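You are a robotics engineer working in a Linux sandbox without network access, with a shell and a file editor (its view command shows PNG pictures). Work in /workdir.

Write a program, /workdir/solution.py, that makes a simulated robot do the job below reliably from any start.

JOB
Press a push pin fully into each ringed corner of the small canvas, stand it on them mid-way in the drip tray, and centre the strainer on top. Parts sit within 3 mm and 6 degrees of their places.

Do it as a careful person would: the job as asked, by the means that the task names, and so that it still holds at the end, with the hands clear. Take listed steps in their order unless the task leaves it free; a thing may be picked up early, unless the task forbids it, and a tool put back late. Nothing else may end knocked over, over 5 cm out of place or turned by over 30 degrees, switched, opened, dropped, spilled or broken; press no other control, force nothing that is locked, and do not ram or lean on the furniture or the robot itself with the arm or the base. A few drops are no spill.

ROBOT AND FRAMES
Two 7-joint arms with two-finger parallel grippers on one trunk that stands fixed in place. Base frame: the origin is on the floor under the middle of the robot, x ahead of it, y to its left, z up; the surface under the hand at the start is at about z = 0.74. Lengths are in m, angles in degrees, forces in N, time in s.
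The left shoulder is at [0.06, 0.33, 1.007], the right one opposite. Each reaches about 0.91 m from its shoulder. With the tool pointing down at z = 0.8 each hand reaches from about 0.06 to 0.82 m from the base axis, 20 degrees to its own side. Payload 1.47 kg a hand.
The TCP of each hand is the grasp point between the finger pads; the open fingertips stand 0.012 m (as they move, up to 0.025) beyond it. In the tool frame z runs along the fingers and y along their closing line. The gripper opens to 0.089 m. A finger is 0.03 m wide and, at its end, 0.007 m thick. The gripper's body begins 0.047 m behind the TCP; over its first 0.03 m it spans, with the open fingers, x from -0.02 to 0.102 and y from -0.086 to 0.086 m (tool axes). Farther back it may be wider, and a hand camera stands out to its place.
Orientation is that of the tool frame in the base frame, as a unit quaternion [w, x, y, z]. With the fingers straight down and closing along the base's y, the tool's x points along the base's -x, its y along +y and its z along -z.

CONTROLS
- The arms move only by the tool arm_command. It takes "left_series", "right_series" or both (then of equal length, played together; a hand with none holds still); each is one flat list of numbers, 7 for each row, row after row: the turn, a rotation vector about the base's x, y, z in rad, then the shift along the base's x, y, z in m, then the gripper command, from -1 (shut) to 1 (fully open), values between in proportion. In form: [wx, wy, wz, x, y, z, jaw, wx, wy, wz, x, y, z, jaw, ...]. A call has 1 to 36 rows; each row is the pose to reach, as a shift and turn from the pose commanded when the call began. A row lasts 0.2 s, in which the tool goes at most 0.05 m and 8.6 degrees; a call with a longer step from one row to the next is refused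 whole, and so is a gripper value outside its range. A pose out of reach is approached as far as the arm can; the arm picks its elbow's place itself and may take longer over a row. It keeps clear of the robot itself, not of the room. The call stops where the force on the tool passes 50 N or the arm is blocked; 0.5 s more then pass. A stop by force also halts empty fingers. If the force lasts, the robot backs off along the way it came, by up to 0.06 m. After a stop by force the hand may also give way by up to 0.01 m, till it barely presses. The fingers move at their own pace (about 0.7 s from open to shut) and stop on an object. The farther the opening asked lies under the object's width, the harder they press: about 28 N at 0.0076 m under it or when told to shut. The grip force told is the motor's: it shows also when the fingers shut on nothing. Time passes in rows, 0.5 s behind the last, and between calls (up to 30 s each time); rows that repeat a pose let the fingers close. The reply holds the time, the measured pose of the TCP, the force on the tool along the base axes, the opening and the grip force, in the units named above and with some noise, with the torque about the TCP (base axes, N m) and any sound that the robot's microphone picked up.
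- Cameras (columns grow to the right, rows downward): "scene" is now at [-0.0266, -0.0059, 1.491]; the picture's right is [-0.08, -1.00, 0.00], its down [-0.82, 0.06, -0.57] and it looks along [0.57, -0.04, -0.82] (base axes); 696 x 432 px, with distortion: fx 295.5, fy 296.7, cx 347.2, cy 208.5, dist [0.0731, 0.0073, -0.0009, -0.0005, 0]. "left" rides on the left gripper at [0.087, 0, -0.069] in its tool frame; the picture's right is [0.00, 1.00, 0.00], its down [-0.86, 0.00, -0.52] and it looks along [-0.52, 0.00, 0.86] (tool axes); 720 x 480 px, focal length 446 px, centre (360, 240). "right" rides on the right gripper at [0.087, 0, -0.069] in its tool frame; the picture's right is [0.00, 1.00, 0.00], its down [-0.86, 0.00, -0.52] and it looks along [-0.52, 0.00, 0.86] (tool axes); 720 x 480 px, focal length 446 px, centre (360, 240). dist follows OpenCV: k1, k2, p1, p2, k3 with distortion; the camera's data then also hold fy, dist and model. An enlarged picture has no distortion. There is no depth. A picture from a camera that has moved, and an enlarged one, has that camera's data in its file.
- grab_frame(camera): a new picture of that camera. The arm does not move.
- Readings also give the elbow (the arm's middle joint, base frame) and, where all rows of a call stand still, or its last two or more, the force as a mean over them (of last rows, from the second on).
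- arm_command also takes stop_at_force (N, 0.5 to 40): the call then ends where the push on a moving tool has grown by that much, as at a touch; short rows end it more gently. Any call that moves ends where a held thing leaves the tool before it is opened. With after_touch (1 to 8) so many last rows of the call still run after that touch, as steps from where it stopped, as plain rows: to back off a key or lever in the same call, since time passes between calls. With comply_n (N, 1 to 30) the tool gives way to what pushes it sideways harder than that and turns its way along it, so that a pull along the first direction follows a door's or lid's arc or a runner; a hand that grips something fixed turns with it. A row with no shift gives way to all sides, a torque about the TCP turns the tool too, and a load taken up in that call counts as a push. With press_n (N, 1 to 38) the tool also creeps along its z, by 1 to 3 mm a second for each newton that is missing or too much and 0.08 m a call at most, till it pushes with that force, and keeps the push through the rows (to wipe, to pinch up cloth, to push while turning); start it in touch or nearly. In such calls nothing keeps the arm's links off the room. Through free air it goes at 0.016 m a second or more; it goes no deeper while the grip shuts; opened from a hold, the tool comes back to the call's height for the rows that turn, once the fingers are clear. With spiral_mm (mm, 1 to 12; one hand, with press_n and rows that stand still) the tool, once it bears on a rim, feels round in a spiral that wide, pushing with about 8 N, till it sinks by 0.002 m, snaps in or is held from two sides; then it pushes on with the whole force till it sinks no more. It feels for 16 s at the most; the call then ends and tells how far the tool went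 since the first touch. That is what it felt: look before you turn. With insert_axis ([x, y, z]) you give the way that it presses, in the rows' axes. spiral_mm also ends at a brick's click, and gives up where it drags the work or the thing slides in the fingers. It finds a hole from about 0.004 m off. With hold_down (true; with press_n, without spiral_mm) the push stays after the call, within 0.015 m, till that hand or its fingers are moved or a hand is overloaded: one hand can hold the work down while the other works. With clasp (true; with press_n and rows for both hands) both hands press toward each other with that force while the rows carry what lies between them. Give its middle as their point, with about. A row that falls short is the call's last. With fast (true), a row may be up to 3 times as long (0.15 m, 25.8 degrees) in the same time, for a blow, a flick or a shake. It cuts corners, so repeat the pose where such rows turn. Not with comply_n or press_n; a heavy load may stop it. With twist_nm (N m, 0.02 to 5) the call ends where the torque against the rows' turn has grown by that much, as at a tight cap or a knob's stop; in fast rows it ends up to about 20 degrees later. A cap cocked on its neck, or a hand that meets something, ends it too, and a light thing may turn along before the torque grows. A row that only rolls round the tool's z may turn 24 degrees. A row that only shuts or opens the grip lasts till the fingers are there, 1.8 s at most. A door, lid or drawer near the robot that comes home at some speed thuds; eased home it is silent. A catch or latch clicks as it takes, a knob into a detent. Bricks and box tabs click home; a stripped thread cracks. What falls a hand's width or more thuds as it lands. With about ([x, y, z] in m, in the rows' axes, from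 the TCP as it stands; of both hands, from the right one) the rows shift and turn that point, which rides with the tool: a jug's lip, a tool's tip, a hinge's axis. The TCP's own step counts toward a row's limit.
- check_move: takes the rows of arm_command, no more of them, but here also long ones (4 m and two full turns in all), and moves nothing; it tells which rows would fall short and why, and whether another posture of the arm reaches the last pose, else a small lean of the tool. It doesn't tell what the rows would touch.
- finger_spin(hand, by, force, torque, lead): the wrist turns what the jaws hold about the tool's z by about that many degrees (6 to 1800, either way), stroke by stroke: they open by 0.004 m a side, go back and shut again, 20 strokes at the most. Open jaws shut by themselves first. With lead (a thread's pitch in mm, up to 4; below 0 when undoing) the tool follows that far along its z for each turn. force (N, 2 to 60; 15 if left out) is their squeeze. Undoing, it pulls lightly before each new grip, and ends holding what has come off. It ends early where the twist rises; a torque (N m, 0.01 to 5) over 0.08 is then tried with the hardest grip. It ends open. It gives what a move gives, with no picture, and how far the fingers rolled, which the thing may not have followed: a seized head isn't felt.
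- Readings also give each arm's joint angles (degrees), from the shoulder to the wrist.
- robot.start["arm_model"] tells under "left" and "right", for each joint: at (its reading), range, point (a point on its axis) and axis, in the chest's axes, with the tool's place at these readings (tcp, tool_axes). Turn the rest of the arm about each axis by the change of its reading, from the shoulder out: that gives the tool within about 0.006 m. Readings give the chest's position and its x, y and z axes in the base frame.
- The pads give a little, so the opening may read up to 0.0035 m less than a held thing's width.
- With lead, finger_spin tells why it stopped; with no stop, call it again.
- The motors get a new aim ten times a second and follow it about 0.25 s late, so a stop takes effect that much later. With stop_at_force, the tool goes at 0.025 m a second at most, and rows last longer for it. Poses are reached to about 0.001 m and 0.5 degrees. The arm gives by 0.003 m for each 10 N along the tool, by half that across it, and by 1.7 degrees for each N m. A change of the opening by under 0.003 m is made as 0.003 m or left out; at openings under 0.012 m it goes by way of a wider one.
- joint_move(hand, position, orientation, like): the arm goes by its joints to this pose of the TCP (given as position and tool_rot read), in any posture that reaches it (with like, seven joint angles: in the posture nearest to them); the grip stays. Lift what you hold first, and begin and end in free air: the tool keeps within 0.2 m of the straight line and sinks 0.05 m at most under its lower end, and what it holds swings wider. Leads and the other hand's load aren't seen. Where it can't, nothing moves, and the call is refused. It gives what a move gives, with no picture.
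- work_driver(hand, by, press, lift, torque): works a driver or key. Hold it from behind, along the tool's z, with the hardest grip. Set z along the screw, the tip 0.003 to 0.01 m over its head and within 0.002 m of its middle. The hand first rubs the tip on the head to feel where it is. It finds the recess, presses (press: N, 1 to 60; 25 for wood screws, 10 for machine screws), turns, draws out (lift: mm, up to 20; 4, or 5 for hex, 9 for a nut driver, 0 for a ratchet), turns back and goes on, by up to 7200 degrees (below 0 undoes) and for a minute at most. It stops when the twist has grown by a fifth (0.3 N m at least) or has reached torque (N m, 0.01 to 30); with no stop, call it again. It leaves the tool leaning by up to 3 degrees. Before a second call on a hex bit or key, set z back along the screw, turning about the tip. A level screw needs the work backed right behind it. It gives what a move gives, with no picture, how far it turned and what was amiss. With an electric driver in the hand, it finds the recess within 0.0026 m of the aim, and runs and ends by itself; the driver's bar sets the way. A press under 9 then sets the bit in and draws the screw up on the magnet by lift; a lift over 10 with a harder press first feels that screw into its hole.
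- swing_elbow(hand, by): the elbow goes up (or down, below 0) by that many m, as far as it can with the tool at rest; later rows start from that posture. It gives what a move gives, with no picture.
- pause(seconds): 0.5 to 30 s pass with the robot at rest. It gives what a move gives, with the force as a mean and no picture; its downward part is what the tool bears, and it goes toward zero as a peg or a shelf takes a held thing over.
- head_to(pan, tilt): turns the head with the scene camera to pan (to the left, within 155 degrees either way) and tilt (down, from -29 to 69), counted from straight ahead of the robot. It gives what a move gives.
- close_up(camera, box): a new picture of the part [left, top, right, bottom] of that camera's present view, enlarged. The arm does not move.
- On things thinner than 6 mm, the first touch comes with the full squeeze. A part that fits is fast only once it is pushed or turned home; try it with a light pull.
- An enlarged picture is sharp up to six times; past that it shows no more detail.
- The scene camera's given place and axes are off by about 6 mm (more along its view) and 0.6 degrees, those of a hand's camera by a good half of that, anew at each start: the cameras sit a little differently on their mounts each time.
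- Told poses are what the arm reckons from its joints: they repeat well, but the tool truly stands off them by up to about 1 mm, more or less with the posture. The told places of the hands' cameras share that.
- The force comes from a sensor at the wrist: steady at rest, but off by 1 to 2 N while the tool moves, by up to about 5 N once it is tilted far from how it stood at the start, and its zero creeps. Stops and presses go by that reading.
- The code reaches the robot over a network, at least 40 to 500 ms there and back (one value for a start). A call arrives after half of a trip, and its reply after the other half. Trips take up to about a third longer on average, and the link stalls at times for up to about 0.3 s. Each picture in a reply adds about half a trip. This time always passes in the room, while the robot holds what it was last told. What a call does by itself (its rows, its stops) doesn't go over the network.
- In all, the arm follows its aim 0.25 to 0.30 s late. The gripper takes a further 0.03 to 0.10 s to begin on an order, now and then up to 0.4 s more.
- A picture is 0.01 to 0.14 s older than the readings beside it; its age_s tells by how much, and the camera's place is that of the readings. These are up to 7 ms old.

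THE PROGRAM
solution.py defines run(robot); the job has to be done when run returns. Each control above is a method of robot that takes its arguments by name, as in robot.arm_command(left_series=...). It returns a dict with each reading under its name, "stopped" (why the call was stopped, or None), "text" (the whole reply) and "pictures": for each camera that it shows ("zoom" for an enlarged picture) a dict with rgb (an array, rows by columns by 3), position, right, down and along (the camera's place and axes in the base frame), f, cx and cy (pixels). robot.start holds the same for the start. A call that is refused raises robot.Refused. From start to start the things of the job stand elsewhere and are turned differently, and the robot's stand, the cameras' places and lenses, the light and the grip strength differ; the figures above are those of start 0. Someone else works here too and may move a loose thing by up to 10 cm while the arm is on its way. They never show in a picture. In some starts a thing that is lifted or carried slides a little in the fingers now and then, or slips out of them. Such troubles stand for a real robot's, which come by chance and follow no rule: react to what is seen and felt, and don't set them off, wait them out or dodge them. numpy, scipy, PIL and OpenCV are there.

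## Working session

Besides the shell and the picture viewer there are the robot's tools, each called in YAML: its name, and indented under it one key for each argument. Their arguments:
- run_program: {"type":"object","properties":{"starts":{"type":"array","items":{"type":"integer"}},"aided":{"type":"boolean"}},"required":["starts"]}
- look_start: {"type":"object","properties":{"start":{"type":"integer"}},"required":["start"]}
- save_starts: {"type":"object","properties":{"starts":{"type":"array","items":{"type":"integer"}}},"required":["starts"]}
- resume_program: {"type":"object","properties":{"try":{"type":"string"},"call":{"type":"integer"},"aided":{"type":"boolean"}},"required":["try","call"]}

Start 0 reads:
time_s: 0.0
left_position: [0.4381, 0.265, 0.9872]
left_tool_rot: [0.0, 0.001, 1.0, 0.0]
left_contact_force: [0.0, 0.0, 0.0]
left_torque: [0.0, 0.0, 0.0]
left_gripper_width: 0.0887
left_finger_force: 0.1
left_joint angles: [75.8, -33.9, -55.3, 129.8, -28.6, 73.3, -145.5]
left_elbow: [0.068, 0.4751, 1.2669]
right_position: [0.4476, -0.1159, 1.0126]
right_tool_rot: [0.0, 0.0, 1.0, 0.0]
right_contact_force: [0.0, 0.0, 0.0]
right_torque: [0.0, 0.0, 0.0]
right_gripper_width: 0.0887
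right_finger_force: 0.1
right_joint angles: [34.9, -6.5, -5.6, 116.6, -0.7, 70.0, -150.5]
right_elbow: [0.078, -0.324, 1.304]
chest position: [0.0, 0.0001, 1.0071]
chest axes: [[1.0, -0.0002, 0.0], [0.0002, 1.0, 0.0], [0.0, 0.0, 1.0]]
head pan, tilt: [-4.5, 54.9]
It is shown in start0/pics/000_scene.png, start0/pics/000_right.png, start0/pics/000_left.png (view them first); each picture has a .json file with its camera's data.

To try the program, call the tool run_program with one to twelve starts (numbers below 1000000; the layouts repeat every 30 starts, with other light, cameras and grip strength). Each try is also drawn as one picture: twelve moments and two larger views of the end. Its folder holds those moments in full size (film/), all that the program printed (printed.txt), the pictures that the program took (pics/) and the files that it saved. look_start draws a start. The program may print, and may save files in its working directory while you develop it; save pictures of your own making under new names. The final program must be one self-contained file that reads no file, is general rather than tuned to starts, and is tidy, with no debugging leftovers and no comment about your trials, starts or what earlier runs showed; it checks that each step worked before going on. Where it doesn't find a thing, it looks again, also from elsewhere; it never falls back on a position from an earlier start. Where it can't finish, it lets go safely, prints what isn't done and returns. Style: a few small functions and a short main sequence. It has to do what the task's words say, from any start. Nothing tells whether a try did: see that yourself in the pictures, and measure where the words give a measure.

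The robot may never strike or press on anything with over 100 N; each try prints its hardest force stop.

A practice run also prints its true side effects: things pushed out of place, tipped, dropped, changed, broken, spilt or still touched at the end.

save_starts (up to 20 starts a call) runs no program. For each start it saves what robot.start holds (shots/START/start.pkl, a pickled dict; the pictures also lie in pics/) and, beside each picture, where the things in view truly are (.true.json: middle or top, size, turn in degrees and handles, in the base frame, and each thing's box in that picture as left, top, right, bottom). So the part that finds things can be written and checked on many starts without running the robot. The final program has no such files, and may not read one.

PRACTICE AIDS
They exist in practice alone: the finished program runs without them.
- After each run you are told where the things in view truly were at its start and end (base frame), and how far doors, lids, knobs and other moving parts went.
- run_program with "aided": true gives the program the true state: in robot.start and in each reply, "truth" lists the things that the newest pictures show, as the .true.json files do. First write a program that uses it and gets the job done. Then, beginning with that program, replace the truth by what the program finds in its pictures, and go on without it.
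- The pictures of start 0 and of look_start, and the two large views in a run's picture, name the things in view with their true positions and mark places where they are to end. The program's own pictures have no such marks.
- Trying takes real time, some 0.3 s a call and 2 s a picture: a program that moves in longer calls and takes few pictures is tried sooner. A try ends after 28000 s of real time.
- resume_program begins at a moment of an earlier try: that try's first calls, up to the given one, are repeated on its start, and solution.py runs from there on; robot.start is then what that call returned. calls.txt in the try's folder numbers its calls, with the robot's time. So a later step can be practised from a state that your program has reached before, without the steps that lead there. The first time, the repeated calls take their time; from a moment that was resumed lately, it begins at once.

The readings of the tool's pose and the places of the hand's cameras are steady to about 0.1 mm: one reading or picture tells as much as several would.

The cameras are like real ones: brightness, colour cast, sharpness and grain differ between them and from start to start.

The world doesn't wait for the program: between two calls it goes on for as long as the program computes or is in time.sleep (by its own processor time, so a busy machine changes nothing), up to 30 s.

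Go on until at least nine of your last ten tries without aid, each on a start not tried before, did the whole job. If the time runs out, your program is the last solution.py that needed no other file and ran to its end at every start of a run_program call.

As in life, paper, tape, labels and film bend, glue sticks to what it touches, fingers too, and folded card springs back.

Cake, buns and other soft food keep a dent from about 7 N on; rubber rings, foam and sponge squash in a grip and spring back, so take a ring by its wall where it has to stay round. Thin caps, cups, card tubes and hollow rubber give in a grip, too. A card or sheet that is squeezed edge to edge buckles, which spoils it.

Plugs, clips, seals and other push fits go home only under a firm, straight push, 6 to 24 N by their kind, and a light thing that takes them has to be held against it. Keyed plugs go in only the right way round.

```bash
cd /workdir; ls -laR . | head -50; cat start0/pics/*.json; nproc; python3 -V
```

```text
.:
total 16
drwxr-xr-x  4 agent agent 4096 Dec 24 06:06 .
drwxr-xr-x 22 root  root  4096 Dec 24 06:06 ..
drwxr-xr-x  2 agent agent 4096 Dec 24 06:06 pics
drwxr-xr-x  3 agent agent 4096 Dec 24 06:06 start0

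./pics:
total 8
drwxr-xr-x 2 agent agent 4096 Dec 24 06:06 .
drwxr-xr-x 4 agent agent 4096 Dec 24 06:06 ..

./start0:
total 12
drwxr-xr-x 3 agent agent 4096 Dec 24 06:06 .
drwxr-xr-x 4 agent agent 4096 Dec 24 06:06 ..
drwxr-xr-x 2 agent agent 4096 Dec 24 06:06 pics

./start0/pics:
total 1344
drwxr-xr-x 2 agent agent   4096 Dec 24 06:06 .
drwxr-xr-x 3 agent agent   4096 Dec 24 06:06 ..
-rw-r--r-- 1 agent agent    194 Jan  1  1970 000_left.json
-rw-r--r-- 1 agent agent 473887 Jan  1  1970 000_left.png
-rw-r--r-- 1 agent agent    198 Jan  1  1970 000_right.json
-rw-r--r-- 1 agent agent 451388 Jan  1  1970 000_right.png
-rw-r--r-- 1 agent agent    276 Jan  1  1970 000_scene.json
-rw-r--r-- 1 agent agent 424379 Jan  1  1970 000_scene.png
{"position": [0.3517, 0.2649, 1.0561], "right": [0.001, 1.0, -0.0012], "down": [0.855, -0.0002, 0.5185], "along": [0.5185, -0.0016, -0.855], "f": 446.1, "cx": 360.0, "cy": 240.0, "age_s": 0.024}{"position": [0.3606, -0.1158, 1.0823], "right": [-0.0001, 1.0, -0.0011], "down": [0.8558, 0.0007, 0.5173], "along": [0.5173, -0.0009, -0.8558], "f": 446.1, "cx": 360.0, "cy": 240.0, "age_s": 0.029}{"position": [-0.0266, -0.0059, 1.491], "right": [-0.078, -0.997, 0.0], "down": [-0.8156, 0.0638, -0.575], "along": [0.5733, -0.0449, -0.8181], "f": 295.5, "cx": 347.2, "cy": 208.5, "fy": 296.7, "dist": [0.0731, 0.0073, -0.0009, -0.0005, 0], "model": "radial", "age_s": 0.036}2
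Python 3.13.15
```

View /workdir/start0/pics/000_scene.png

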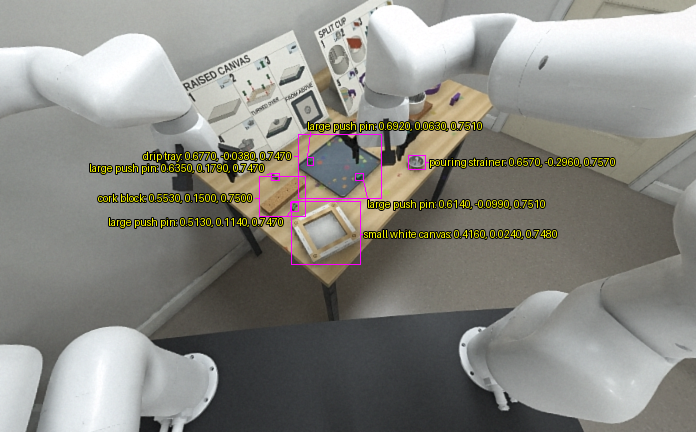

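View /workdir/start0/pics/000_right.png

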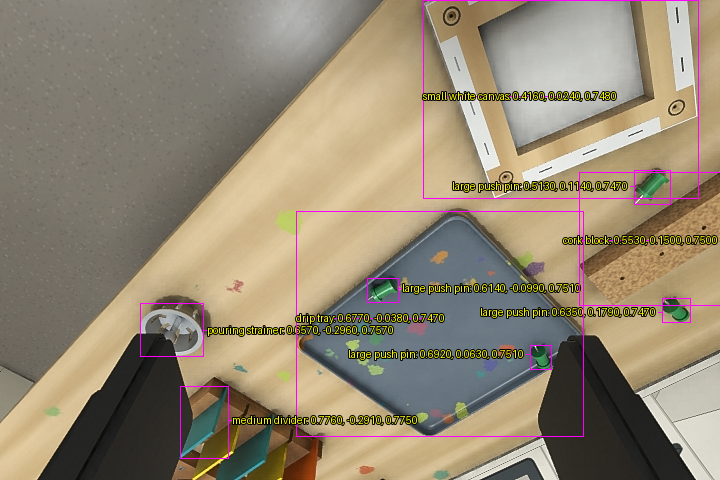

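View /workdir/start0/pics/000_left.png

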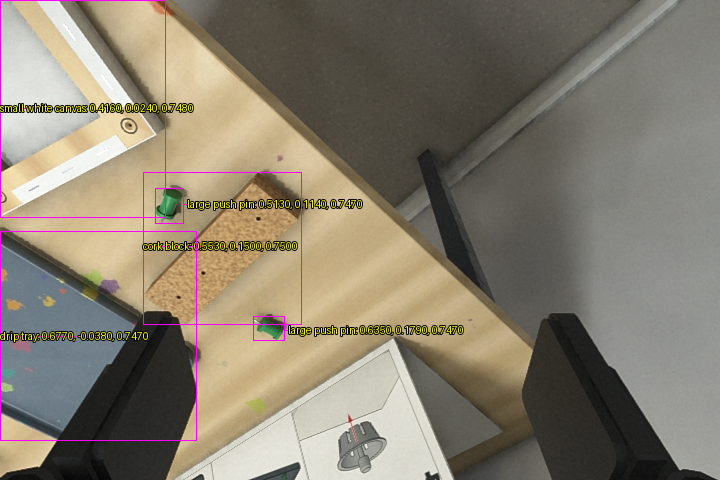

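save_starts:
  starts: [0,1,2,3,4,5,6,7,8,9,10,11,12,13,14,15,16,17,18,19]

```text
shots/0: start.pkl, pics/000_scene.true.json, pics/000_right.true.json, pics/000_left.true.json
shots/1: start.pkl, pics/000_scene.true.json, pics/000_right.true.json, pics/000_left.true.json
shots/2: start.pkl, pics/000_scene.true.json, pics/000_right.true.json, pics/000_left.true.json
shots/3: start.pkl, pics/000_scene.true.json, pics/000_right.true.json, pics/000_left.true.json
shots/4: start.pkl, pics/000_scene.true.json, pics/000_right.true.json, pics/000_left.true.json
shots/5: start.pkl, pics/000_scene.true.json, pics/000_right.true.json, pics/000_left.true.json
shots/6: start.pkl, pics/000_scene.true.json, pics/000_right.true.json, pics/000_left.true.json
shots/7: start.pkl, pics/000_scene.true.json, pics/000_right.true.json, pics/000_left.true.json
shots/8: start.pkl, pics/000_scene.true.json, pics/000_right.true.json, pics/000_left.true.json
shots/9: start.pkl, pics/000_scene.true.json, pics/000_right.true.json, pics/000_left.true.json
shots/10: start.pkl, pics/000_scene.true.json, pics/000_right.true.json, pics/000_left.true.json
shots/11: start.pkl, pics/000_scene.true.json, pics/000_right.true.json, pics/000_left.true.json
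shots/12: start.pkl, pics/000_scene.true.json, pics/000_right.true.json, pics/000_left.true.json
shots/13: start.pkl, pics/000_scene.true.json, pics/000_right.true.json, pics/000_left.true.json
shots/14: start.pkl, pics/000_scene.true.json, pics/000_right.true.json, pics/000_left.true.json
shots/15: start.pkl, pics/000_scene.true.json, pics/000_right.true.json, pics/000_left.true.json
shots/16: start.pkl, pics/000_scene.true.json, pics/000_right.true.json, pics/000_left.true.json
shots/17: start.pkl, pics/000_scene.true.json, pics/000_right.true.json, pics/000_left.true.json
shots/18: start.pkl, pics/000_scene.true.json, pics/000_right.true.json, pics/000_left.true.json
shots/19: start.pkl, pics/000_scene.true.json, pics/000_right.true.json, pics/000_left.true.json
```

look_start:
  start: 1

```text
time_s: 0.0
left_position: [0.4589, 0.2726, 0.9727]
left_tool_rot: [0.0, 0.0, 1.0, 0.0]
left_contact_force: [0.0, 0.0, 0.0]
left_torque: [0.0, 0.0, 0.0]
left_gripper_width: 0.0888
left_finger_force: 0.1
left_joint angles: [62.9, -20.5, -49.6, 129.0, -17.0, 65.6, -157.6]
left_elbow: [0.063, 0.4109, 1.293]
right_position: [0.446, -0.1229, 1.0083]
right_tool_rot: [0.0, 0.0, 1.0, 0.0]
right_contact_force: [0.0, 0.0, 0.0]
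right_torque: [0.0, 0.0, 0.0]
right_gripper_width: 0.0888
right_finger_force: 0.0
right_joint angles: [42.1, -7.5, -13.1, 118.1, -1.8, 69.3, -150.3]
right_elbow: [0.0771, -0.3308, 1.304]
chest position: [0.0, 0.0001, 1.0071]
chest axes: [[1.0, 0.0, 0.0], [0.0, 1.0, 0.0], [0.0, 0.0, 1.0]]
head pan, tilt: [-5.7, 57.9]
pictures: runs/002_start1/pics/000_scene.png, runs/002_start1/pics/000_right.png, runs/002_start1/pics/000_left.png
```

save_starts:
  starts: [20,21,22,23,24,25,26,27,28,29]

```text
shots/20: start.pkl, pics/000_scene.true.json, pics/000_right.true.json, pics/000_left.true.json
shots/21: start.pkl, pics/000_scene.true.json, pics/000_right.true.json, pics/000_left.true.json
shots/22: start.pkl, pics/000_scene.true.json, pics/000_right.true.json, pics/000_left.true.json
shots/23: start.pkl, pics/000_scene.true.json, pics/000_right.true.json, pics/000_left.true.json
shots/24: start.pkl, pics/000_scene.true.json, pics/000_right.true.json, pics/000_left.true.json
shots/25: start.pkl, pics/000_scene.true.json, pics/000_right.true.json, pics/000_left.true.json
shots/26: start.pkl, pics/000_scene.true.json, pics/000_right.true.json, pics/000_left.true.json
shots/27: start.pkl, pics/000_scene.true.json, pics/000_right.true.json, pics/000_left.true.json
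shots/28: start.pkl, pics/000_scene.true.json, pics/000_right.true.json, pics/000_left.true.json
shots/29: start.pkl, pics/000_scene.true.json, pics/000_right.true.json, pics/000_left.true.json
```

```bash
cd /workdir; cat shots/0/pics/000_scene.true.json; echo; cat shots/0/pics/000_right.true.json; echo; python3 -c "
import pickle
s=pickle.load(open('shots/0/start.pkl','rb'))
for k,v in s.items():
    if k=='pictures':
        for c,p in v.items(): print(c,{a:(b if a!='rgb' else b.shape) for a,b in p.items()})
    else: print(k,repr(v))
"
```

```text
{"time_s": 0.0, "things": [{"name": "small white canvas", "centre": [0.416, 0.024, 0.748], "size": [0.15, 0.15, 0.017], "yaw": -154.0, "tilt": 0, "foot_top_z": [0.74, 0.757], "box": [291, 201, 360, 264]}, {"name": "pouring strainer", "centre": [0.657, -0.296, 0.757], "size": [0.054, 0.053, 0.034], "yaw": 119.0, "tilt": 0, "foot_top_z": [0.74, 0.774], "box": [408, 155, 425, 169]}, {"name": "large push pin", "centre": [0.692, 0.063, 0.751], "size": [0.015, 0.015, 0.029], "yaw": 120.0, "tilt": 92, "foot_top_z": [0.74, 0.762], "box": [307, 157, 313, 165]}, {"name": "large push pin", "centre": [0.614, -0.099, 0.751], "size": [0.015, 0.015, 0.029], "yaw": -146.0, "tilt": 92, "foot_top_z": [0.74, 0.762], "box": [355, 173, 363, 180]}, {"name": "large push pin", "centre": [0.635, 0.179, 0.747], "size": [0.015, 0.015, 0.029], "yaw": 140.0, "tilt": 92, "foot_top_z": [0.736, 0.758], "box": [271, 173, 279, 180]}, {"name": "large push pin", "centre": [0.513, 0.114, 0.747], "size": [0.015, 0.015, 0.029], "yaw": -121.0, "tilt": 92, "foot_top_z": [0.736, 0.758], "box": [290, 202, 298, 211]}, {"name": "cork block", "centre": [0.553, 0.15, 0.75], "size": [0.15, 0.044, 0.02], "yaw": -45.0, "tilt": 0, "foot_top_z": [0.74, 0.76], "box": [259,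 176, 305, 216]}, {"name": "drip tray", "centre": [0.677, -0.038, 0.747], "size": [0.21, 0.21, 0.014], "yaw": -45.0, "tilt": 0, "foot_top_z": [0.74, 0.754], "box": [298, 134, 381, 198]}, {"name": "medium divider", "centre": [0.776, -0.291, 0.775], "size": [0.092, 0.003, 0.058], "yaw": -45.0, "tilt": 0, "foot_top_z": [0.746, 0.804]}]}
{"time_s": 0.0, "things": [{"name": "small white canvas", "centre": [0.416, 0.024, 0.748], "size": [0.15, 0.15, 0.017], "yaw": -154.0, "tilt": 0, "foot_top_z": [0.74, 0.757], "box": [423, 0, 698, 198]}, {"name": "pouring strainer", "centre": [0.657, -0.296, 0.757], "size": [0.054, 0.053, 0.034], "yaw": 119.0, "tilt": 0, "foot_top_z": [0.74, 0.774], "box": [140, 303, 203, 356]}, {"name": "large push pin", "centre": [0.692, 0.063, 0.751], "size": [0.015, 0.015, 0.029], "yaw": 120.0, "tilt": 92, "foot_top_z": [0.74, 0.762], "box": [530, 345, 551, 369]}, {"name": "large push pin", "centre": [0.614, -0.099, 0.751], "size": [0.015, 0.015, 0.029], "yaw": -146.0, "tilt": 92, "foot_top_z": [0.74, 0.762], "box": [367, 278, 398, 302]}, {"name": "large push pin", "centre": [0.635, 0.179, 0.747], "size": [0.015, 0.015, 0.029], "yaw": 140.0, "tilt": 92, "foot_top_z": [0.736, 0.758], "box": [662, 298, 690, 322]}, {"name": "large push pin", "centre": [0.513, 0.114, 0.747], "size": [0.015, 0.015, 0.029], "yaw": -121.0, "tilt": 92, "foot_top_z": [0.736, 0.758], "box": [634, 170, 670, 204]}, {"name": "cork block", "centre": [0.553, 0.15, 0.75], "size": [0.15, 0.044, 0.02], "yaw": -45.0, "tilt": 0, "foot_top_z": [0.74, 0.76], "box": [579, 172, 720, 305]}, {"name": "drip tray", "centre": [0.677, -0.038, 0.747], "size": [0.21, 0.21, 0.014], "yaw": -45.0, "tilt": 0, "foot_top_z": [0.74, 0.754], "box": [296, 211, 583, 436]}, {"name": "medium divider", "centre": [0.776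, -0.291, 0.775], "size": [0.092, 0.003, 0.058], "yaw": -45.0, "tilt": 0, "foot_top_z": [0.746, 0.804], "box": [180, 386, 228, 458]}]}
stopped None
text 'time_s: 0.0\nleft_position: [0.4381, 0.265, 0.9872]\nleft_tool_rot: [0.0, 0.001, 1.0, 0.0]\nleft_contact_force: [0.0, 0.0, 0.0]\nleft_torque: [0.0, 0.0, 0.0]\nleft_gripper_width: 0.0887\nleft_finger_force: 0.1\nleft_joint angles: [75.8, -33.9, -55.3, 129.8, -28.6, 73.3, -145.5]\nleft_elbow: [0.068, 0.4751, 1.2669]\nright_position: [0.4476, -0.1159, 1.0126]\nright_tool_rot: [0.0, 0.0, 1.0, 0.0]\nright_contact_force: [0.0, 0.0, 0.0]\nright_torque: [0.0, 0.0, 0.0]\nright_gripper_width: 0.0887\nright_finger_force: 0.1\nright_joint angles: [34.9, -6.5, -5.6, 116.6, -0.7, 70.0, -150.5]\nright_elbow: [0.078, -0.324, 1.304]\nchest position: [0.0, 0.0001, 1.0071]\nchest axes: [[1.0, -0.0002, 0.0], [0.0002, 1.0, 0.0], [0.0, 0.0, 1.0]]\nhead pan, tilt: [-4.5, 54.9]'
time_s 0.0
left_position [0.4381, 0.265, 0.9872]
left_tool_rot [0.0, 0.001, 1.0, 0.0]
left_contact_force [0.0, 0.0, 0.0]
left_torque [0.0, 0.0, 0.0]
left_gripper_width 0.0887
left_finger_force 0.1
left_joint angles [75.8, -33.9, -55.3, 129.8, -28.6, 73.3, -145.5]
left_elbow [0.068, 0.4751, 1.2669]
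right_position [0.4476, -0.1159, 1.0126]
right_tool_rot [0.0, 0.0, 1.0, 0.0]
right_contact_force [0.0, 0.0, 0.0]
right_torque [0.0, 0.0, 0.0]
right_gripper_width 0.0887
right_finger_force 0.1
right_joint angles [34.9, -6.5, -5.6, 116.6, -0.7, 70.0, -150.5]
right_elbow [0.078, -0.324, 1.304]
chest position [0.0, 0.0001, 1.0071]
chest axes [[1.0, -0.0002, 0.0], [0.0002, 1.0, 0.0], [0.0, 0.0, 1.0]]
head pan, tilt [-4.5, 54.9]
scene {'position': array([-0.0266, -0.0059,  1.491 ]), 'right': array([-0.078, -0.997,  0.   ]), 'down': array([-0.8156,  0.0638, -0.575 ]), 'along': array([ 0.5733, -0.0449, -0.8181]), 'f': 295.5, 'cx': 347.2, 'cy': 208.5, 'fy': 296.7, 'dist': array([ 0.0731,  0.0073, -0.0009, -0.0005,  0.    ]), 'model': 'radial', 'age_s': 0.036, 'rgb': (432, 696, 3)}
right {'position': array([ 0.3606, -0.1158,  1.0823]), 'right': array([-1.0e-04,  1.0e+00, -1.1e-03]), 'down': array([8.558e-01, 7.000e-04, 5.173e-01]), 'along': array([ 0.5173, -0.0009, -0.8558]), 'f': 446.1, 'cx': 360.0, 'cy': 240.0, 'age_s': 0.029, 'rgb': (480, 720, 3)}
left {'position': array([0.3517, 0.2649, 1.0561]), 'right': array([ 0.001 ,  1.    , -0.0012]), 'down': array([ 8.550e-01, -2.000e-04,  5.185e-01]), 'along': array([ 0.5185, -0.0016, -0.855 ]), 'f': 446.1, 'cx': 360.0, 'cy': 240.0, 'age_s': 0.024, 'rgb': (480, 720, 3)}
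arm_model {'left': {'at': [75.8, -33.89, -55.27, 129.76, -28.57, 73.28, -145.5], 'range': [[-175.0, 175.0], [-116.0, 118.0], [-175.0, 175.0], [-3.0, 181.0], [-175.0, 175.0], [-95.0, 178.0], [-175.0, 175.0]], 'point': [[0.06, 0.33, 0.0], [0.06, 0.33, 0.0], [0.0199, 0.4884, 0.2432], [0.0678, 0.4749, 0.2599], [0.3752, 0.3084, 0.2269], [0.3752, 0.3084, 0.2269], [0.4379, 0.2652, 0.13]], 'axis': [[0.0, 0.0, -1.0], [0.9694, 0.2454, 0.0], [0.1368, -0.5406, -0.8301], [0.3849, 0.8011, -0.4583], [-0.7891, 0.5432, 0.2867], [0.5669, 0.8238, -0.0002], [-0.0007, 0.0007, 1.0]], 'slides': [False, False, False, False, False, False, False], 'tcp': [0.438, 0.2651, -0.0198], 'tool_axes': [[-1.0, 0.0007, -0.0007], [0.0007, 1.0, -0.0007], [0.0007, -0.0007, -1.0]]}, 'right': {'at': [34.86, -6.54, -5.65, 116.55, -0.7, 70.0, -150.52], 'range': [[-175.0, 175.0], [-116.0, 118.0], [-175.0, 175.0], [-3.0, 181.0], [-175.0, 175.0], [-95.0, 178.0], [-175.0, 175.0]], 'point': [[0.06, -0.33, 0.0], [0.06, -0.33, 0.0], [0.0326, -0.3491, 0.2911], [0.0782, -0.3236, 0.297], [0.3818, -0.153, 0.2525], [0.3818, -0.153, 0.2525], [0.4479, -0.1157, 0.1554]], 'axis': [[0.0, 0.0, 1.0], [-0.5716, 0.8205, 0.0], [-0.0935, -0.0651, 0.9935], [-0.4886, 0.8724, 0.0112], [0.8178, 0.4624, -0.3428], [-0.4923, 0.8705, -0.0002], [-0.0006, -0.0006, -1.0]], 'slides': [False, False, False, False, False, False, False], 'tcp': [0.4478, -0.1158, 0.0056], 'tool_axes': [[-1.0, -0.0002, 0.0006], [-0.0002, 1.0, -0.0006], [-0.0006, -0.0006, -1.0]]}}
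```

View /workdir/runs/002_start1/pics/000_scene.png

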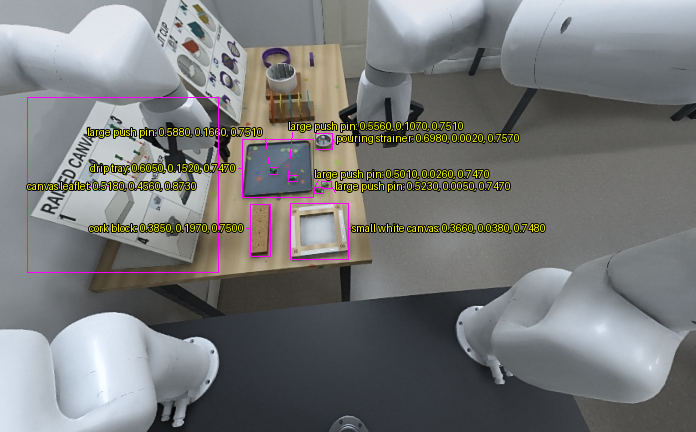

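```bash
cd /workdir; mkdir -p dev; cat > dev/ov.py <<'E'
import pickle,json,numpy as np,cv2
T={}
for s in range(30):
    st=pickle.load(open(f'shots/{s}/start.pkl','rb'))
    th={}
    for c in ['scene','left','right']:
        for t in json.load(open(f'shots/{s}/pics/000_{c}.true.json'))['things']:
            th[(t['name'],tuple(t['centre']))]=t
    print('==',s,st['left_position'],st['right_position'],st['head pan, tilt'])
    for k,t in sorted(th.items()):
        print('   ',t['name'][:14].ljust(14),t['centre'],t['yaw'],t['tilt'], t['size'] if s<2 or 'pin' not in t['name'] else '')
for g in range(5):
    ims=[pickle.load(open(f'shots/{s}/start.pkl','rb'))['pictures']['scene']['rgb'] for s in range(g*6,g*6+6)]
    ims=[cv2.putText(np.ascontiguousarray(i),str(g*6+k),(5,30),0,1,(255,0,0),2) for k,i in enumerate(ims)]
    cv2.imwrite(f'dev/ov{g}.png',np.vstack([np.hstack(ims[i:i+2]) for i in (0,2,4)])[...,::-1])
E
python3 dev/ov.py | grep -v -e divider | cut -c1-100 | head -150
```

```text
== 0 [0.4381, 0.265, 0.9872] [0.4476, -0.1159, 1.0126] [-4.5, 54.9]
    cork block     [0.553, 0.15, 0.75] -45.0 0 [0.15, 0.044, 0.02]
    drip tray      [0.677, -0.038, 0.747] -45.0 0 [0.21, 0.21, 0.014]
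    large push pin [0.513, 0.114, 0.747] -121.0 92 [0.015, 0.015, 0.029]
    large push pin [0.614, -0.099, 0.751] -146.0 92 [0.015, 0.015, 0.029]
    large push pin [0.635, 0.179, 0.747] 140.0 92 [0.015, 0.015, 0.029]
    large push pin [0.692, 0.063, 0.751] 120.0 92 [0.015, 0.015, 0.029]
    pouring strain [0.657, -0.296, 0.757] 119.0 0 [0.054, 0.053, 0.034]
    small white ca [0.416, 0.024, 0.748] -154.0 0 [0.15, 0.15, 0.017]
== 1 [0.4589, 0.2726, 0.9727] [0.446, -0.1229, 1.0083] [-5.7, 57.9]
    canvas leaflet [0.518, 0.456, 0.873] -2.0 0 [0.42, 0.193, 0.265]
    cork block     [0.385, 0.197, 0.75] 0.0 0 [0.15, 0.044, 0.02]
    drip tray      [0.605, 0.152, 0.747] 0.0 0 [0.21, 0.21, 0.014]
    large push pin [0.501, 0.026, 0.747] 148.0 92 [0.015, 0.015, 0.029]
    large push pin [0.523, 0.005, 0.747] 30.0 92 [0.015, 0.015, 0.029]
    large push pin [0.556, 0.107, 0.751] -173.0 92 [0.015, 0.015, 0.029]
    large push pin [0.588, 0.166, 0.751] 134.0 92 [0.015, 0.015, 0.029]
    pouring strain [0.698, 0.002, 0.757] -7.0 0 [0.054, 0.053, 0.034]
    small white ca [0.366, 0.038, 0.748] -179.0 0 [0.15, 0.15, 0.017]
== 2 [0.4768, 0.2401, 0.9744] [0.4285, -0.175, 1.0801] [-1.3, 51.4]
    canvas leaflet [0.636, 0.345, 0.873] -11.0 0 [0.42, 0.193, 0.265]
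    cork block     [0.485, 0.097, 0.75] 0.0 0 [0.15, 0.044, 0.02]
    drip tray      [0.705, 0.052, 0.747] 0.0 0 [0.21, 0.21, 0.014]
    large push pin [0.579, 0.115, 0.747] -31.0 92 
    large push pin [0.589, 0.067, 0.747] 163.0 92 
    large push pin [0.632, 0.011, 0.751] 116.0 92 
    large push pin [0.685, -0.041, 0.751] 98.0 92 
    pouring strain [0.778, -0.115, 0.757] -131.0 0 [0.054, 0.053, 0.034]
    small white ca [0.476, -0.091, 0.748] -15.0 0 [0.15, 0.15, 0.017]
== 3 [0.4544, 0.2814, 0.9788] [0.453, -0.0908, 1.0471] [9.6, 56.5]
    canvas leaflet [0.556, 0.369, 0.873] -5.0 0 [0.42, 0.193, 0.265]
    cork block     [0.385, 0.147, 0.75] 0.0 0 [0.15, 0.044, 0.02]
    drip tray      [0.605, 0.102, 0.747] 0.0 0 [0.21, 0.21, 0.014]
    large push pin [0.376, 0.213, 0.747] 56.0 92 
    large push pin [0.463, 0.205, 0.747] -29.0 92 
    large push pin [0.556, 0.056, 0.751] -89.0 92 
    large push pin [0.568, -0.088, 0.747] 123.0 92 
    pouring strain [0.642, -0.062, 0.757] -102.0 0 [0.054, 0.053, 0.034]
    small white ca [0.378, -0.007, 0.748] 90.0 0 [0.15, 0.15, 0.017]
== 4 [0.468, 0.2573, 1.0082] [0.4231, -0.1861, 1.0137] [-3.0, 55.1]
    canvas leaflet [0.808, 0.231, 0.873] -49.0 0 [0.42, 0.193, 0.265]
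    cork block     [0.553, 0.15, 0.75] -45.0 0 [0.15, 0.044, 0.02]
    drip tray      [0.677, -0.038, 0.747] -45.0 0 [0.21, 0.21, 0.014]
    large push pin [0.481, 0.075, 0.747] 14.0 92 
    large push pin [0.584, 0.241, 0.747] 63.0 92 
    large push pin [0.649, 0.023, 0.751] 61.0 92 
    large push pin [0.65, -0.132, 0.751] 4.0 92 
    pouring strain [0.536, -0.13, 0.757] 174.0 0 [0.054, 0.053, 0.034]
    small white ca [0.409, 0.011, 0.748] 142.0 0 [0.15, 0.15, 0.017]
== 5 [0.4325, 0.1649, 1.0603] [0.4282, -0.1749, 1.0683] [-2.6, 54.6]
    canvas leaflet [0.575, 0.361, 0.873] -5.0 0 [0.42, 0.193, 0.265]
    cork block     [0.435, 0.147, 0.75] 0.0 0 [0.15, 0.044, 0.02]
    drip tray      [0.655, 0.102, 0.747] 0.0 0 [0.21, 0.21, 0.014]
    large push pin [0.516, -0.109, 0.747] 178.0 92 
    large push pin [0.568, -0.135, 0.747] -47.0 92 
    large push pin [0.584, 0.127, 0.751] -166.0 92 
    large push pin [0.628, 0.128, 0.751] -176.0 92 
    pouring strain [0.707, -0.073, 0.757] 9.0 0 [0.054, 0.053, 0.034]
    small white ca [0.415, 0.0, 0.748] -105.0 0 [0.15, 0.15, 0.017]
== 6 [0.44, 0.1434, 0.9998] [0.4163, -0.2025, 1.0646] [-8.9, 54.5]
    canvas leaflet [0.828, 0.143, 0.873] -58.0 0 [0.42, 0.193, 0.265]
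    cork block     [0.553, 0.079, 0.75] -45.0 0 [0.15, 0.044, 0.02]
    drip tray      [0.677, -0.108, 0.747] -45.0 0 [0.21, 0.21, 0.014]
    large push pin [0.465, 0.113, 0.747] 97.0 92 
    large push pin [0.588, -0.132, 0.751] -49.0 92 
    large push pin [0.633, -0.061, 0.751] -76.0 92 
    large push pin [0.652, 0.083, 0.747] -152.0 92 
    pouring strain [0.573, -0.274, 0.757] -107.0 0 [0.054, 0.053, 0.034]
    small white ca [0.433, -0.04, 0.748] -123.0 0 [0.15, 0.15, 0.017]
== 7 [0.4408, 0.1406, 1.0206] [0.4548, -0.2414, 1.0566] [-2.6, 51.9]
    canvas leaflet [0.602, 0.408, 0.873] 5.0 0 [0.42, 0.193, 0.265]
    cork block     [0.485, 0.147, 0.75] 0.0 0 [0.15, 0.044, 0.02]
    drip tray      [0.705, 0.102, 0.747] 0.0 0 [0.21, 0.21, 0.014]
    large push pin [0.561, 0.032, 0.747] -43.0 92 
    large push pin [0.661, 0.138, 0.751] 108.0 92 
    large push pin [0.667, -0.14, 0.747] 100.0 92 
    large push pin [0.673, 0.07, 0.751] 109.0 92 
    pouring strain [0.644, -0.068, 0.757] -174.0 0 [0.054, 0.053, 0.034]
    small white ca [0.477, -0.026, 0.748] 2.0 0 [0.15, 0.15, 0.017]
== 8 [0.5589, 0.1697, 0.9768] [0.4093, -0.2167, 1.0251] [-10.7, 56.3]
    canvas leaflet [0.547, 0.35, 0.873] -7.0 0 [0.42, 0.193, 0.265]
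    cork block     [0.385, 0.097, 0.75] 0.0 0 [0.15, 0.044, 0.02]
    drip tray      [0.605, 0.052, 0.747] 0.0 0 [0.21, 0.21, 0.014]
    large push pin [0.449, -0.013, 0.754] 98.0 180 
    large push pin [0.476, 0.143, 0.747] -161.0 92 
    large push pin [0.571, -0.174, 0.747] -17.0 92 
    large push pin [0.586, 0.033, 0.751] -44.0 92 
    pouring strain [0.695, -0.128, 0.757] 60.0 0 [0.054, 0.053, 0.034]
    slotted block  [0.855, 0.007, 0.751] 0.0 0 [0.08, 0.16, 0.022]
    small white ca [0.363, -0.077, 0.748] -94.0 0 [0.15, 0.15, 0.017]
== 9 [0.4055, 0.225, 1.0822] [0.4949, -0.2063, 0.9902] [9.2, 52.9]
    canvas leaflet [0.617, 0.364, 0.873] -3.0 0 [0.42, 0.193, 0.265]
    cork block     [0.485, 0.147, 0.75] 0.0 0 [0.15, 0.044, 0.02]
    drip tray      [0.705, 0.102, 0.747] 0.0 0 [0.21, 0.21, 0.014]
    large push pin [0.624, -0.044, 0.747] 16.0 92 
    large push pin [0.624, 0.134, 0.751] 25.0 92 
    large push pin [0.666, 0.044, 0.751] -127.0 92 
    large push pin [0.691, 0.147, 0.751] 90.0 92 
    pouring strain [0.738, -0.057, 0.757] 166.0 0 [0.054, 0.053, 0.034]
    small white ca [0.502, -0.023, 0.748] 3.0 0 [0.15, 0.15, 0.017]
== 10 [0.4223, 0.1897, 1.0073] [0.4055, -0.2224, 1.031] [-9.2, 55.2]
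    canvas leaflet [0.547, 0.32, 0.873] 1.0 0 [0.42, 0.193, 0.265]
    cork block     [0.385, 0.097, 0.75] 0.0 0 [0.15, 0.044, 0.02]
    drip tray      [0.605, 0.052, 0.747] 0.0 0 [0.21, 0.21, 0.014]
    large push pin [0.467, 0.037, 0.747] -70.0 92 
    large push pin [0.553, 0.078, 0.751] 83.0 92 
    large push pin [0.562, -0.073, 0.747] 122.0 92 
    large push pin [0.649, -0.068, 0.747] -117.0 92 
    pouring strain [0.685, -0.153, 0.757] -138.0 0 [0.054, 0.053, 0.034]
    small white ca [0.386, -0.087, 0.748] 108.0 0 [0.15, 0.15, 0.017]
== 11 [0.4334, 0.1621, 1.0358] [0.419, -0.1963, 1.0685] [4.2, 57.6]
    canvas leaflet [0.491, 0.376, 0.873] 2.0 0 [0.42, 0.193, 0.265]
    cork block     [0.335, 0.147, 0.75] 0.0 0 [0.15, 0.044, 0.02]
    drip tray      [0.555, 0.102, 0.747] 0.0 0 [0.21, 0.21, 0.014]
    large push pin [0.304, 0.247, 0.747] -102.0 92 
    large push pin [0.421, -0.134, 0.747] -115.0 92 
    large push pin [0.427, 0.042, 0.747] 179.0 92 
    large push pin [0.463, -0.042, 0.747] 176.0 92 
    pouring strain [0.656, -0.066, 0.757] 155.0 0 [0.054, 0.053, 0.034]
    small white ca [0.312, 0.023, 0.748] 96.0 0 [0.15, 0.15, 0.017]
== 12 [0.4157, 0.2054, 1.045] [0.3786, -0.0991, 1.0727] [2.9, 54.9]
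    canvas leaflet [0.552, 0.307, 0.873] 1.0 0 [0.42, 0.193, 0.265]
    cork block     [0.435, 0.097, 0.75] 0.0 0 [0.15, 0.044, 0.02]
    drip tray      [0.655, 0.052, 0.747] 0.0 0 [0.21, 0.21, 0.014]
    large push pin [0.328, 0.179, 0.747] -136.0 92 
    large push pin [0.516, 0.063, 0.747] -105.0 92 
    large push pin [0.587, 0.127, 0.751] -87.0 92 
    large push pin [0.649, 0.096, 0.751] 145.0 92 
    pouring strain [0.653, -0.138, 0.757] 50.0 0 [0.054, 0.053, 0.034]
    small white ca [0.411, -0.023, 0.748] -1.0 0 [0.15, 0.15, 0.017]
== 13 [0.4252, 0.1829, 1.053] [0.6293, -0.211, 0.9818] [8.9, 57.5]
    canvas leaflet [0.523, 0.318, 0.873] -2.0 0 [0.42, 0.193, 0.265]
    cork block     [0.385, 0.097, 0.75] 0.0 0 [0.15, 0.044, 0.02]
    drip tray      [0.605, 0.052, 0.747] 0.0 0 [0.21, 0.21, 0.014]
    large push pin [0.413, -0.151, 0.747] 106.0 92 
    large push pin [0.45, 0.167, 0.747] 126.0 92 
    large push pin [0.477, 0.153, 0.747] -146.0 92 
    large push pin [0.525, 0.119, 0.751] -178.0 92 
    pouring strain [0.654, -0.144, 0.757] -173.0 0 [0.054, 0.053, 0.034]
    slotted block  [0.855, 0.007, 0.751] 0.0 0 [0.08, 0.16, 0.022]
    small white ca [0.398, -0.054, 0.748] -2.0 0 [0.15, 0.15, 0.017]
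== 14 [0.4825, 0.1706, 0.9836] [0.4231, -0.1871, 1.0409] [-5.4, 55.2]
    canvas leaflet [0.822, 0.158, 0.873] -42.0 0 [0.42, 0.193, 0.265]
    cork block     [0.553, 0.079, 0.75] -45.0 0 [0.15, 0.044, 0.02]
    drip tray      [0.677, -0.108, 0.747] -45.0 0 [0.21, 0.21, 0.014]
    large push pin [0.436, 0.105, 0.747] -120.0 92 
    large push pin [0.508, 0.181, 0.747] -86.0 92 
    large push pin [0.548, 0.028, 0.747] -171.0 92 
    large push pin [0.613, 0.15, 0.747] 68.0 92 
    pouring strain [0.543, -0.207, 0.757] 71.0 0 [0.054, 0.053, 0.034]
```

View /workdir/dev/ov0.png

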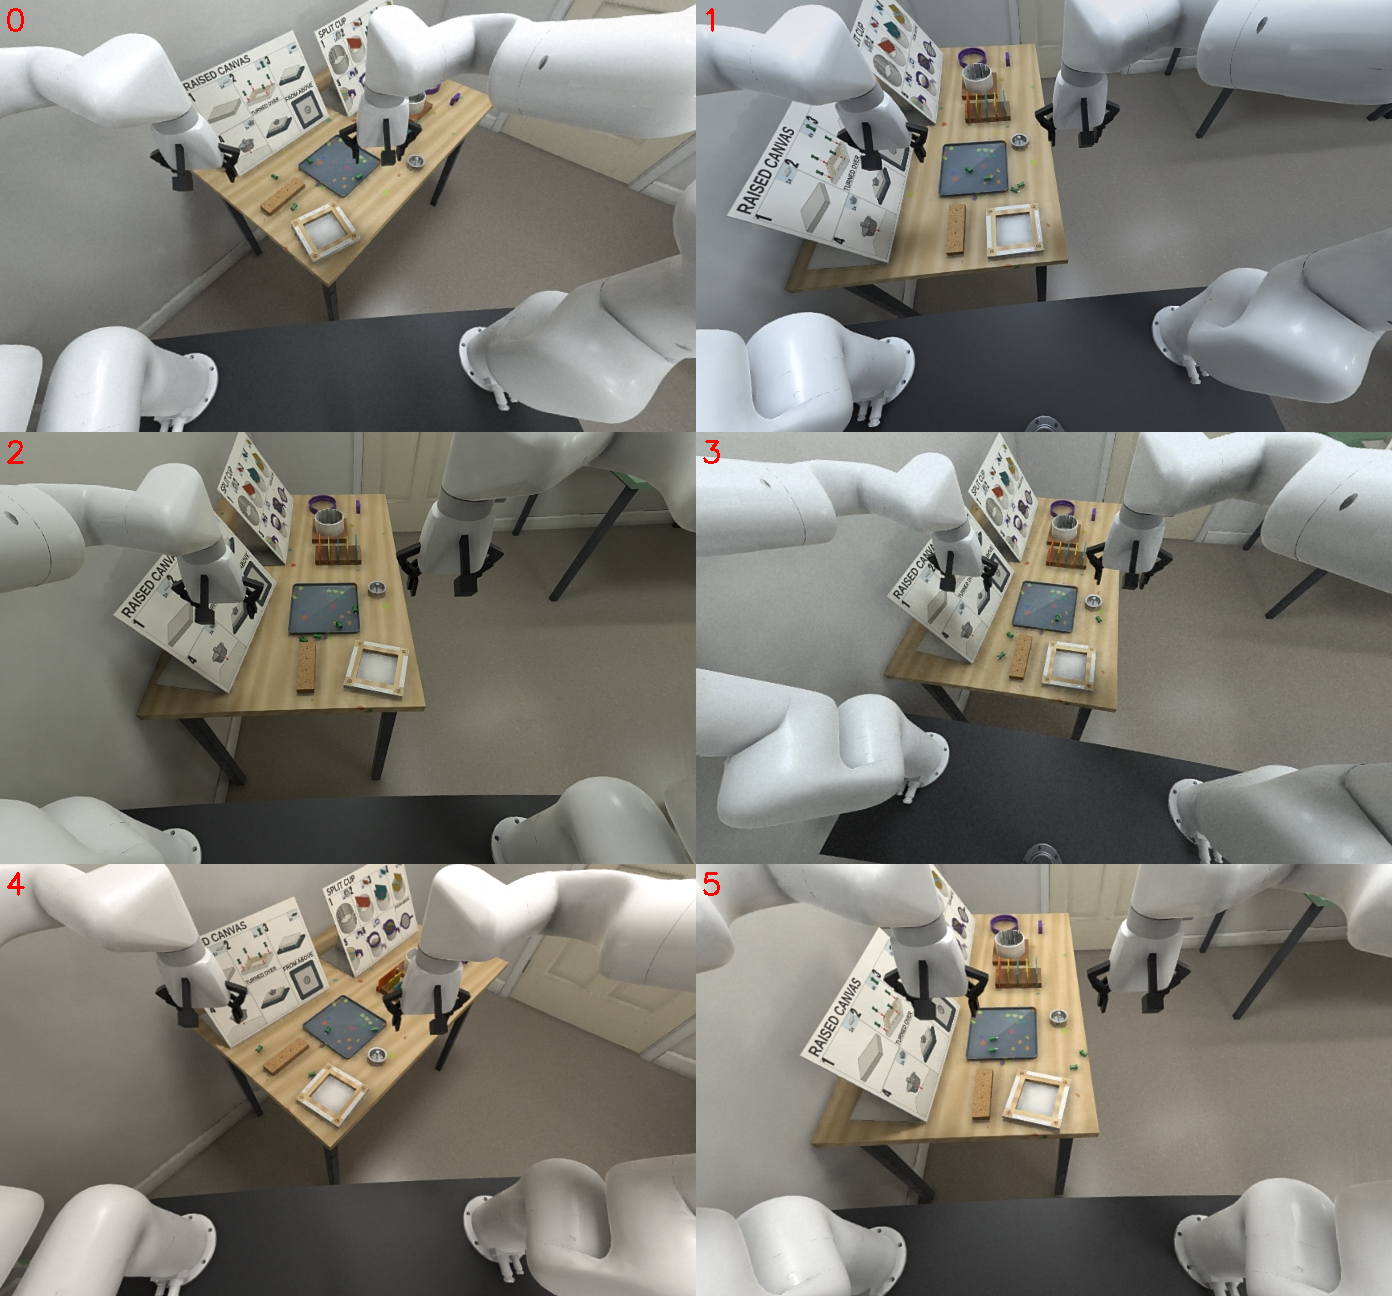

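```bash
cd /workdir; cat > dev/ov2.py <<'E'
import pickle,json,numpy as np,cv2
ab={'cork block':'cork','drip tray':'tray','large push pin':'pin','pouring strainer':'str','small white canvas':'cv','canvas leaflet':'leaf'}
for s in range(14,30):
    th={}
    for c in ['scene','left','right']:
        for t in json.load(open(f'shots/{s}/pics/000_{c}.true.json'))['things']:
            th[(t['name'],tuple(t['centre']))]=t
    print(s,' '.join(f"{ab[t['name']]}({t['centre'][0]:.2f},{t['centre'][1]:.2f}|{t['yaw']:.0f}"+(f"|T{t['tilt']}" if t['tilt'] not in(0,92) or ('pin' in t['name'] and t['tilt']==0) else '')+")" for k,t in sorted(th.items()) if t['name'] in ab))
E
python3 dev/ov2.py
cat > solution.py <<'E'
import numpy as np, pickle
def run(robot):
    r=robot.close_up(camera='scene',box=[170,20,340,170])
    print(r.keys())
    print(r['pictures']['zoom']['rgb'].shape, {k:v for k,v in r['pictures']['zoom'].items() if k!='rgb'})
    r=robot.close_up(camera='right',box=[110,270,230,390])
    r=robot.close_up(camera='right',box=[590,140,710,220])
    r=robot.close_up(camera='left',box=[110,160,230,240])
    r=robot.close_up(camera='left',box=[300,380,420,480])
    r=robot.arm_command(left_series=[0,0,0,0.0,0,0.04,1, 0,0,0,0,0,0.08,1])
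    print(r['text']); print(r['pictures'].keys())
    r=robot.check_move(left_series=[0,0,0,0.0,0,0.04,1, 0,0,0,1.0,0,0.08,1])
    print(r)
    r=robot.pause(seconds=0.5)
    print(r)
    print([a for a in dir(robot)])
E
```

```text
14 leaf(0.82,0.16|-42) cork(0.55,0.08|-45) tray(0.68,-0.11|-45) pin(0.44,0.10|-120) pin(0.51,0.18|-86) pin(0.55,0.03|-171) pin(0.61,0.15|68) str(0.54,-0.21|71) cv(0.41,-0.06|29)
15 leaf(0.81,0.22|-53) cork(0.55,0.15|-45) tray(0.68,-0.04|-45) pin(0.50,-0.18|166) pin(0.52,0.23|-92) pin(0.65,0.04|-159) pin(0.71,0.05|100) str(0.64,-0.27|52) cv(0.44,0.06|141)
16 leaf(0.55,0.41|-5) cork(0.43,0.15|0) tray(0.66,0.10|0) pin(0.36,0.22|28) pin(0.52,0.19|-18) pin(0.60,0.05|-45) pin(0.64,0.02|-180) str(0.60,-0.08|24) cv(0.43,-0.03|-165)
17 leaf(0.58,0.38|-2) cork(0.43,0.15|0) tray(0.66,0.10|0) pin(0.46,0.20|46) pin(0.51,0.11|-12|T180) pin(0.57,0.12|-90|T59) pin(0.67,0.02|169) str(0.65,-0.08|110) cv(0.44,0.00|1)
18 leaf(0.50,0.35|1) cork(0.39,0.10|0) tray(0.60,0.05|0) pin(0.48,0.16|-50) pin(0.48,-0.09|-87) pin(0.53,0.13|94) pin(0.59,-0.03|-70) str(0.62,-0.15|-8) cv(0.37,-0.05|137)
19 leaf(0.64,0.40|1) cork(0.48,0.15|0) pin(0.45,0.25|129) pin(0.57,0.10|87) pin(0.60,-0.10|34) pin(0.61,0.02|-79|T4) str(0.71,-0.06|-119) cv(0.48,-0.04|11)
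20 cork(0.55,0.08|-45) tray(0.68,-0.11|-45) pin(0.50,-0.09|160) pin(0.54,-0.15|-167) pin(0.58,0.22|156) pin(0.60,0.16|-176) str(0.55,-0.21|151) cv(0.43,-0.03|136)
21 leaf(0.84,0.18|-50) cork(0.55,0.15|-45) tray(0.68,-0.04|-45) pin(0.52,0.25|10) pin(0.62,0.17|26) pin(0.63,0.03|-138) pin(0.64,-0.07|-79) str(0.51,-0.12|175) cv(0.42,0.03|-109)
22 leaf(0.57,0.38|9) cork(0.39,0.15|0) tray(0.60,0.10|0) pin(0.30,0.21|-52) pin(0.36,0.09|-175) pin(0.51,-0.03|-129) pin(0.59,-0.09|-178) str(0.65,-0.07|-116) cv(0.38,-0.02|75)
23 leaf(0.63,0.32|1) cork(0.48,0.10|0) tray(0.70,0.05|0) pin(0.41,0.17|-4) pin(0.43,0.17|-61) pin(0.50,-0.17|49) pin(0.62,-0.08|-65) str(0.84,-0.12|140) cv(0.47,-0.05|-8)
24 leaf(0.81,0.17|-37) cork(0.55,0.08|-45) tray(0.68,-0.11|-45) pin(0.58,0.14|-82) pin(0.65,-0.02|154) pin(0.69,-0.06|172) pin(0.71,0.06|-147) str(0.48,-0.17|-4) cv(0.41,-0.04|-49)
25 leaf(0.51,0.37|11) cork(0.39,0.15|0) tray(0.60,0.10|0) pin(0.29,0.06|53) pin(0.53,0.06|50) pin(0.54,-0.07|-30) pin(0.55,0.17|-171) str(0.57,-0.12|-24) cv(0.39,-0.02|-96)
26 leaf(0.57,0.39|-3) cork(0.39,0.15|0) tray(0.60,0.10|0) pin(0.37,0.09|-92) pin(0.48,0.16|90) pin(0.52,-0.09|61) pin(0.56,0.08|105) str(0.67,-0.09|-30) cv(0.36,-0.02|87)
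27 cork(0.55,0.08|-45) tray(0.68,-0.11|-45) pin(0.37,0.05|-54) pin(0.62,0.01|153) pin(0.64,-0.06|151) pin(0.66,-0.10|166) str(0.57,-0.26|176) cv(0.47,-0.01|-139)
28 leaf(0.66,0.39|-5) cork(0.48,0.15|0) tray(0.70,0.10|0) pin(0.45,0.25|-160) pin(0.46,0.20|-112) pin(0.59,0.04|-156) pin(0.62,0.08|19) str(0.65,-0.08|113) cv(0.46,-0.01|-93)
29 cork(0.62,0.08|-45) pin(0.58,0.02|-98) pin(0.73,-0.11|50) pin(0.74,0.11|126) pin(0.76,-0.01|61) str(0.66,-0.28|-30) cv(0.48,-0.04|22)
```

run_program:
  starts: [0]

```text
start 0: the program ran to its end; ended at 4 s after 8 calls; force stops 0; side effects: none; picture: runs/004_start0/film.png
truly, at the start (base frame, m): small white canvas middle [0.416, 0.024, 0.748], turned -154.0 degrees; pouring strainer middle [0.657, -0.296, 0.757], turned 119.0 degrees; large push pin middle [0.692, 0.063, 0.751], turned 120.0 degrees; large push pin middle [0.614, -0.099, 0.751], turned -146.0 degrees; large push pin middle [0.635, 0.179, 0.747], turned 140.0 degrees; large push pin middle [0.513, 0.114, 0.747], turned -121.0 degrees; cork block middle [0.553, 0.15, 0.75], turned -45.0 degrees; drip tray middle [0.677, -0.038, 0.747], turned -45.0 degrees; medium divider middle [0.776, -0.291, 0.775], turned -45.0 degrees
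truly, at the end (base frame, m): small white canvas middle [0.416, 0.024, 0.748], turned -154.0 degrees; pouring strainer middle [0.657, -0.296, 0.757], turned 119.0 degrees; large push pin middle [0.692, 0.063, 0.751], turned 120.0 degrees; large push pin middle [0.614, -0.099, 0.751], turned -146.0 degrees; large push pin middle [0.635, 0.179, 0.747], turned 140.0 degrees; large push pin middle [0.513, 0.114, 0.747], turned -121.0 degrees; cork block middle [0.553, 0.15, 0.75], turned -45.0 degrees; drip tray middle [0.677, -0.038, 0.747], turned -45.0 degrees; medium divider middle [0.776, -0.291, 0.775], turned -45.0 degrees
y 0.763 m and 0.0 degrees; no clear posture reaches the last pose from here)', 'left hand would fall short': 'row 2 (row 2: joint 1 at its end (1 is at the shoulder); short by 0.763 m and 0.0 degrees; no clear posture reaches the last pose from here)', 'pictures': {}}
{'stopped': None, 'text': 'time_s: 4.1\nleft_position: [0.438, 0.2648, 1.067]\nleft_tool_rot: [0.0, 0.001, 1.0, 0.0]\nleft_contact_force: [0.6, -0.6, 0.0]\nleft_mean force: [0.58, -0.57, -0.05]\nleft_torque: [0.09, 0.09, -0.01]\nleft_gripper_width: 0.0887\nleft_finger_force: 0.0\nleft_joint angles: [75.5, -33.3, -49.6, 118.0, -24.8, 85.4, -147.0]\nleft_elbow: [0.0661, 0.4681, 1.2701]\nright_position: [0.4476, -0.1159, 1.0126]\nright_tool_rot: [0.0, 0.0, 1.0, 0.0]\nright_contact_force: [0.1, 0.1, -0.1]\nright_mean force: [0.1, 0.1, -0.05]\nright_torque: [-0.02, 0.0, 0.0]\nright_gripper_width: 0.0887\nright_finger_force: 0.0\nright_joint angles: [34.9, -6.6, -5.7, 116.6, -0.7, 70.0, -150.5]\nright_elbow: [0.078, -0.324, 1.304]\nchest position: [0.0, 0.0001, 1.0071]\nchest axes: [[1.0, 0.0, 0.0], [0.0, 1.0, 0.0], [0.0, 0.0, 1.0]]\nhead pan, tilt: [-4.5, 54.9]', 'time_s': 4.1, 'left_position':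 [0.438, 0.2648, 1.067], 'left_tool_rot': [0.0, 0.001, 1.0, 0.0], 'left_contact_force': [0.6, -0.6, 0.0], 'left_mean force': [0.58, -0.57, -0.05], 'left_torque': [0.09, 0.09, -0.01], 'left_gripper_width': 0.0887, 'left_finger_force': 0.0, 'left_joint angles': [75.5, -33.3, -49.6, 118.0, -24.8, 85.4, -147.0], 'left_elbow': [0.0661, 0.4681, 1.2701], 'right_position': [0.4476, -0.1159, 1.0126], 'right_tool_rot': [0.0, 0.0, 1.0, 0.0], 'right_contact_force': [0.1, 0.1, -0.1], 'right_mean force': [0.1, 0.1, -0.05], 'right_torque': [-0.02, 0.0, 0.0], 'right_gripper_width': 0.0887, 'right_finger_force': 0.0, 'right_joint angles': [34.9, -6.6, -5.7, 116.6, -0.7, 70.0, -150.5], 'right_elbow': [0.078, -0.324, 1.304], 'chest position': [0.0, 0.0001, 1.0071], 'chest axes': [[1.0, 0.0, 0.0], [0.0, 1.0, 0.0], [0.0, 0.0, 1.0]], 'head pan, tilt': [-4.5, 54.9], 'pictures': {}}
['Refused', '__class__', '__delattr__', '__dict__', '__dir__', '__doc__', '__eq__', '__firstlineno__', '__format__', '__ge__', '__getattr__', '__getattribute__', '__getstate__', '__gt__', '__hash__', '__init__', '__init_subclass__', '__le__', '__lt__', '__module__', '__ne__', '__new__', '__reduce__', '__reduce_ex__', '__repr__', '__setattr__', '__sizeof__', '__static_attributes__', '__str__', '__subclasshook__', '__weakref__', '_answer', '_n', 'start']
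```

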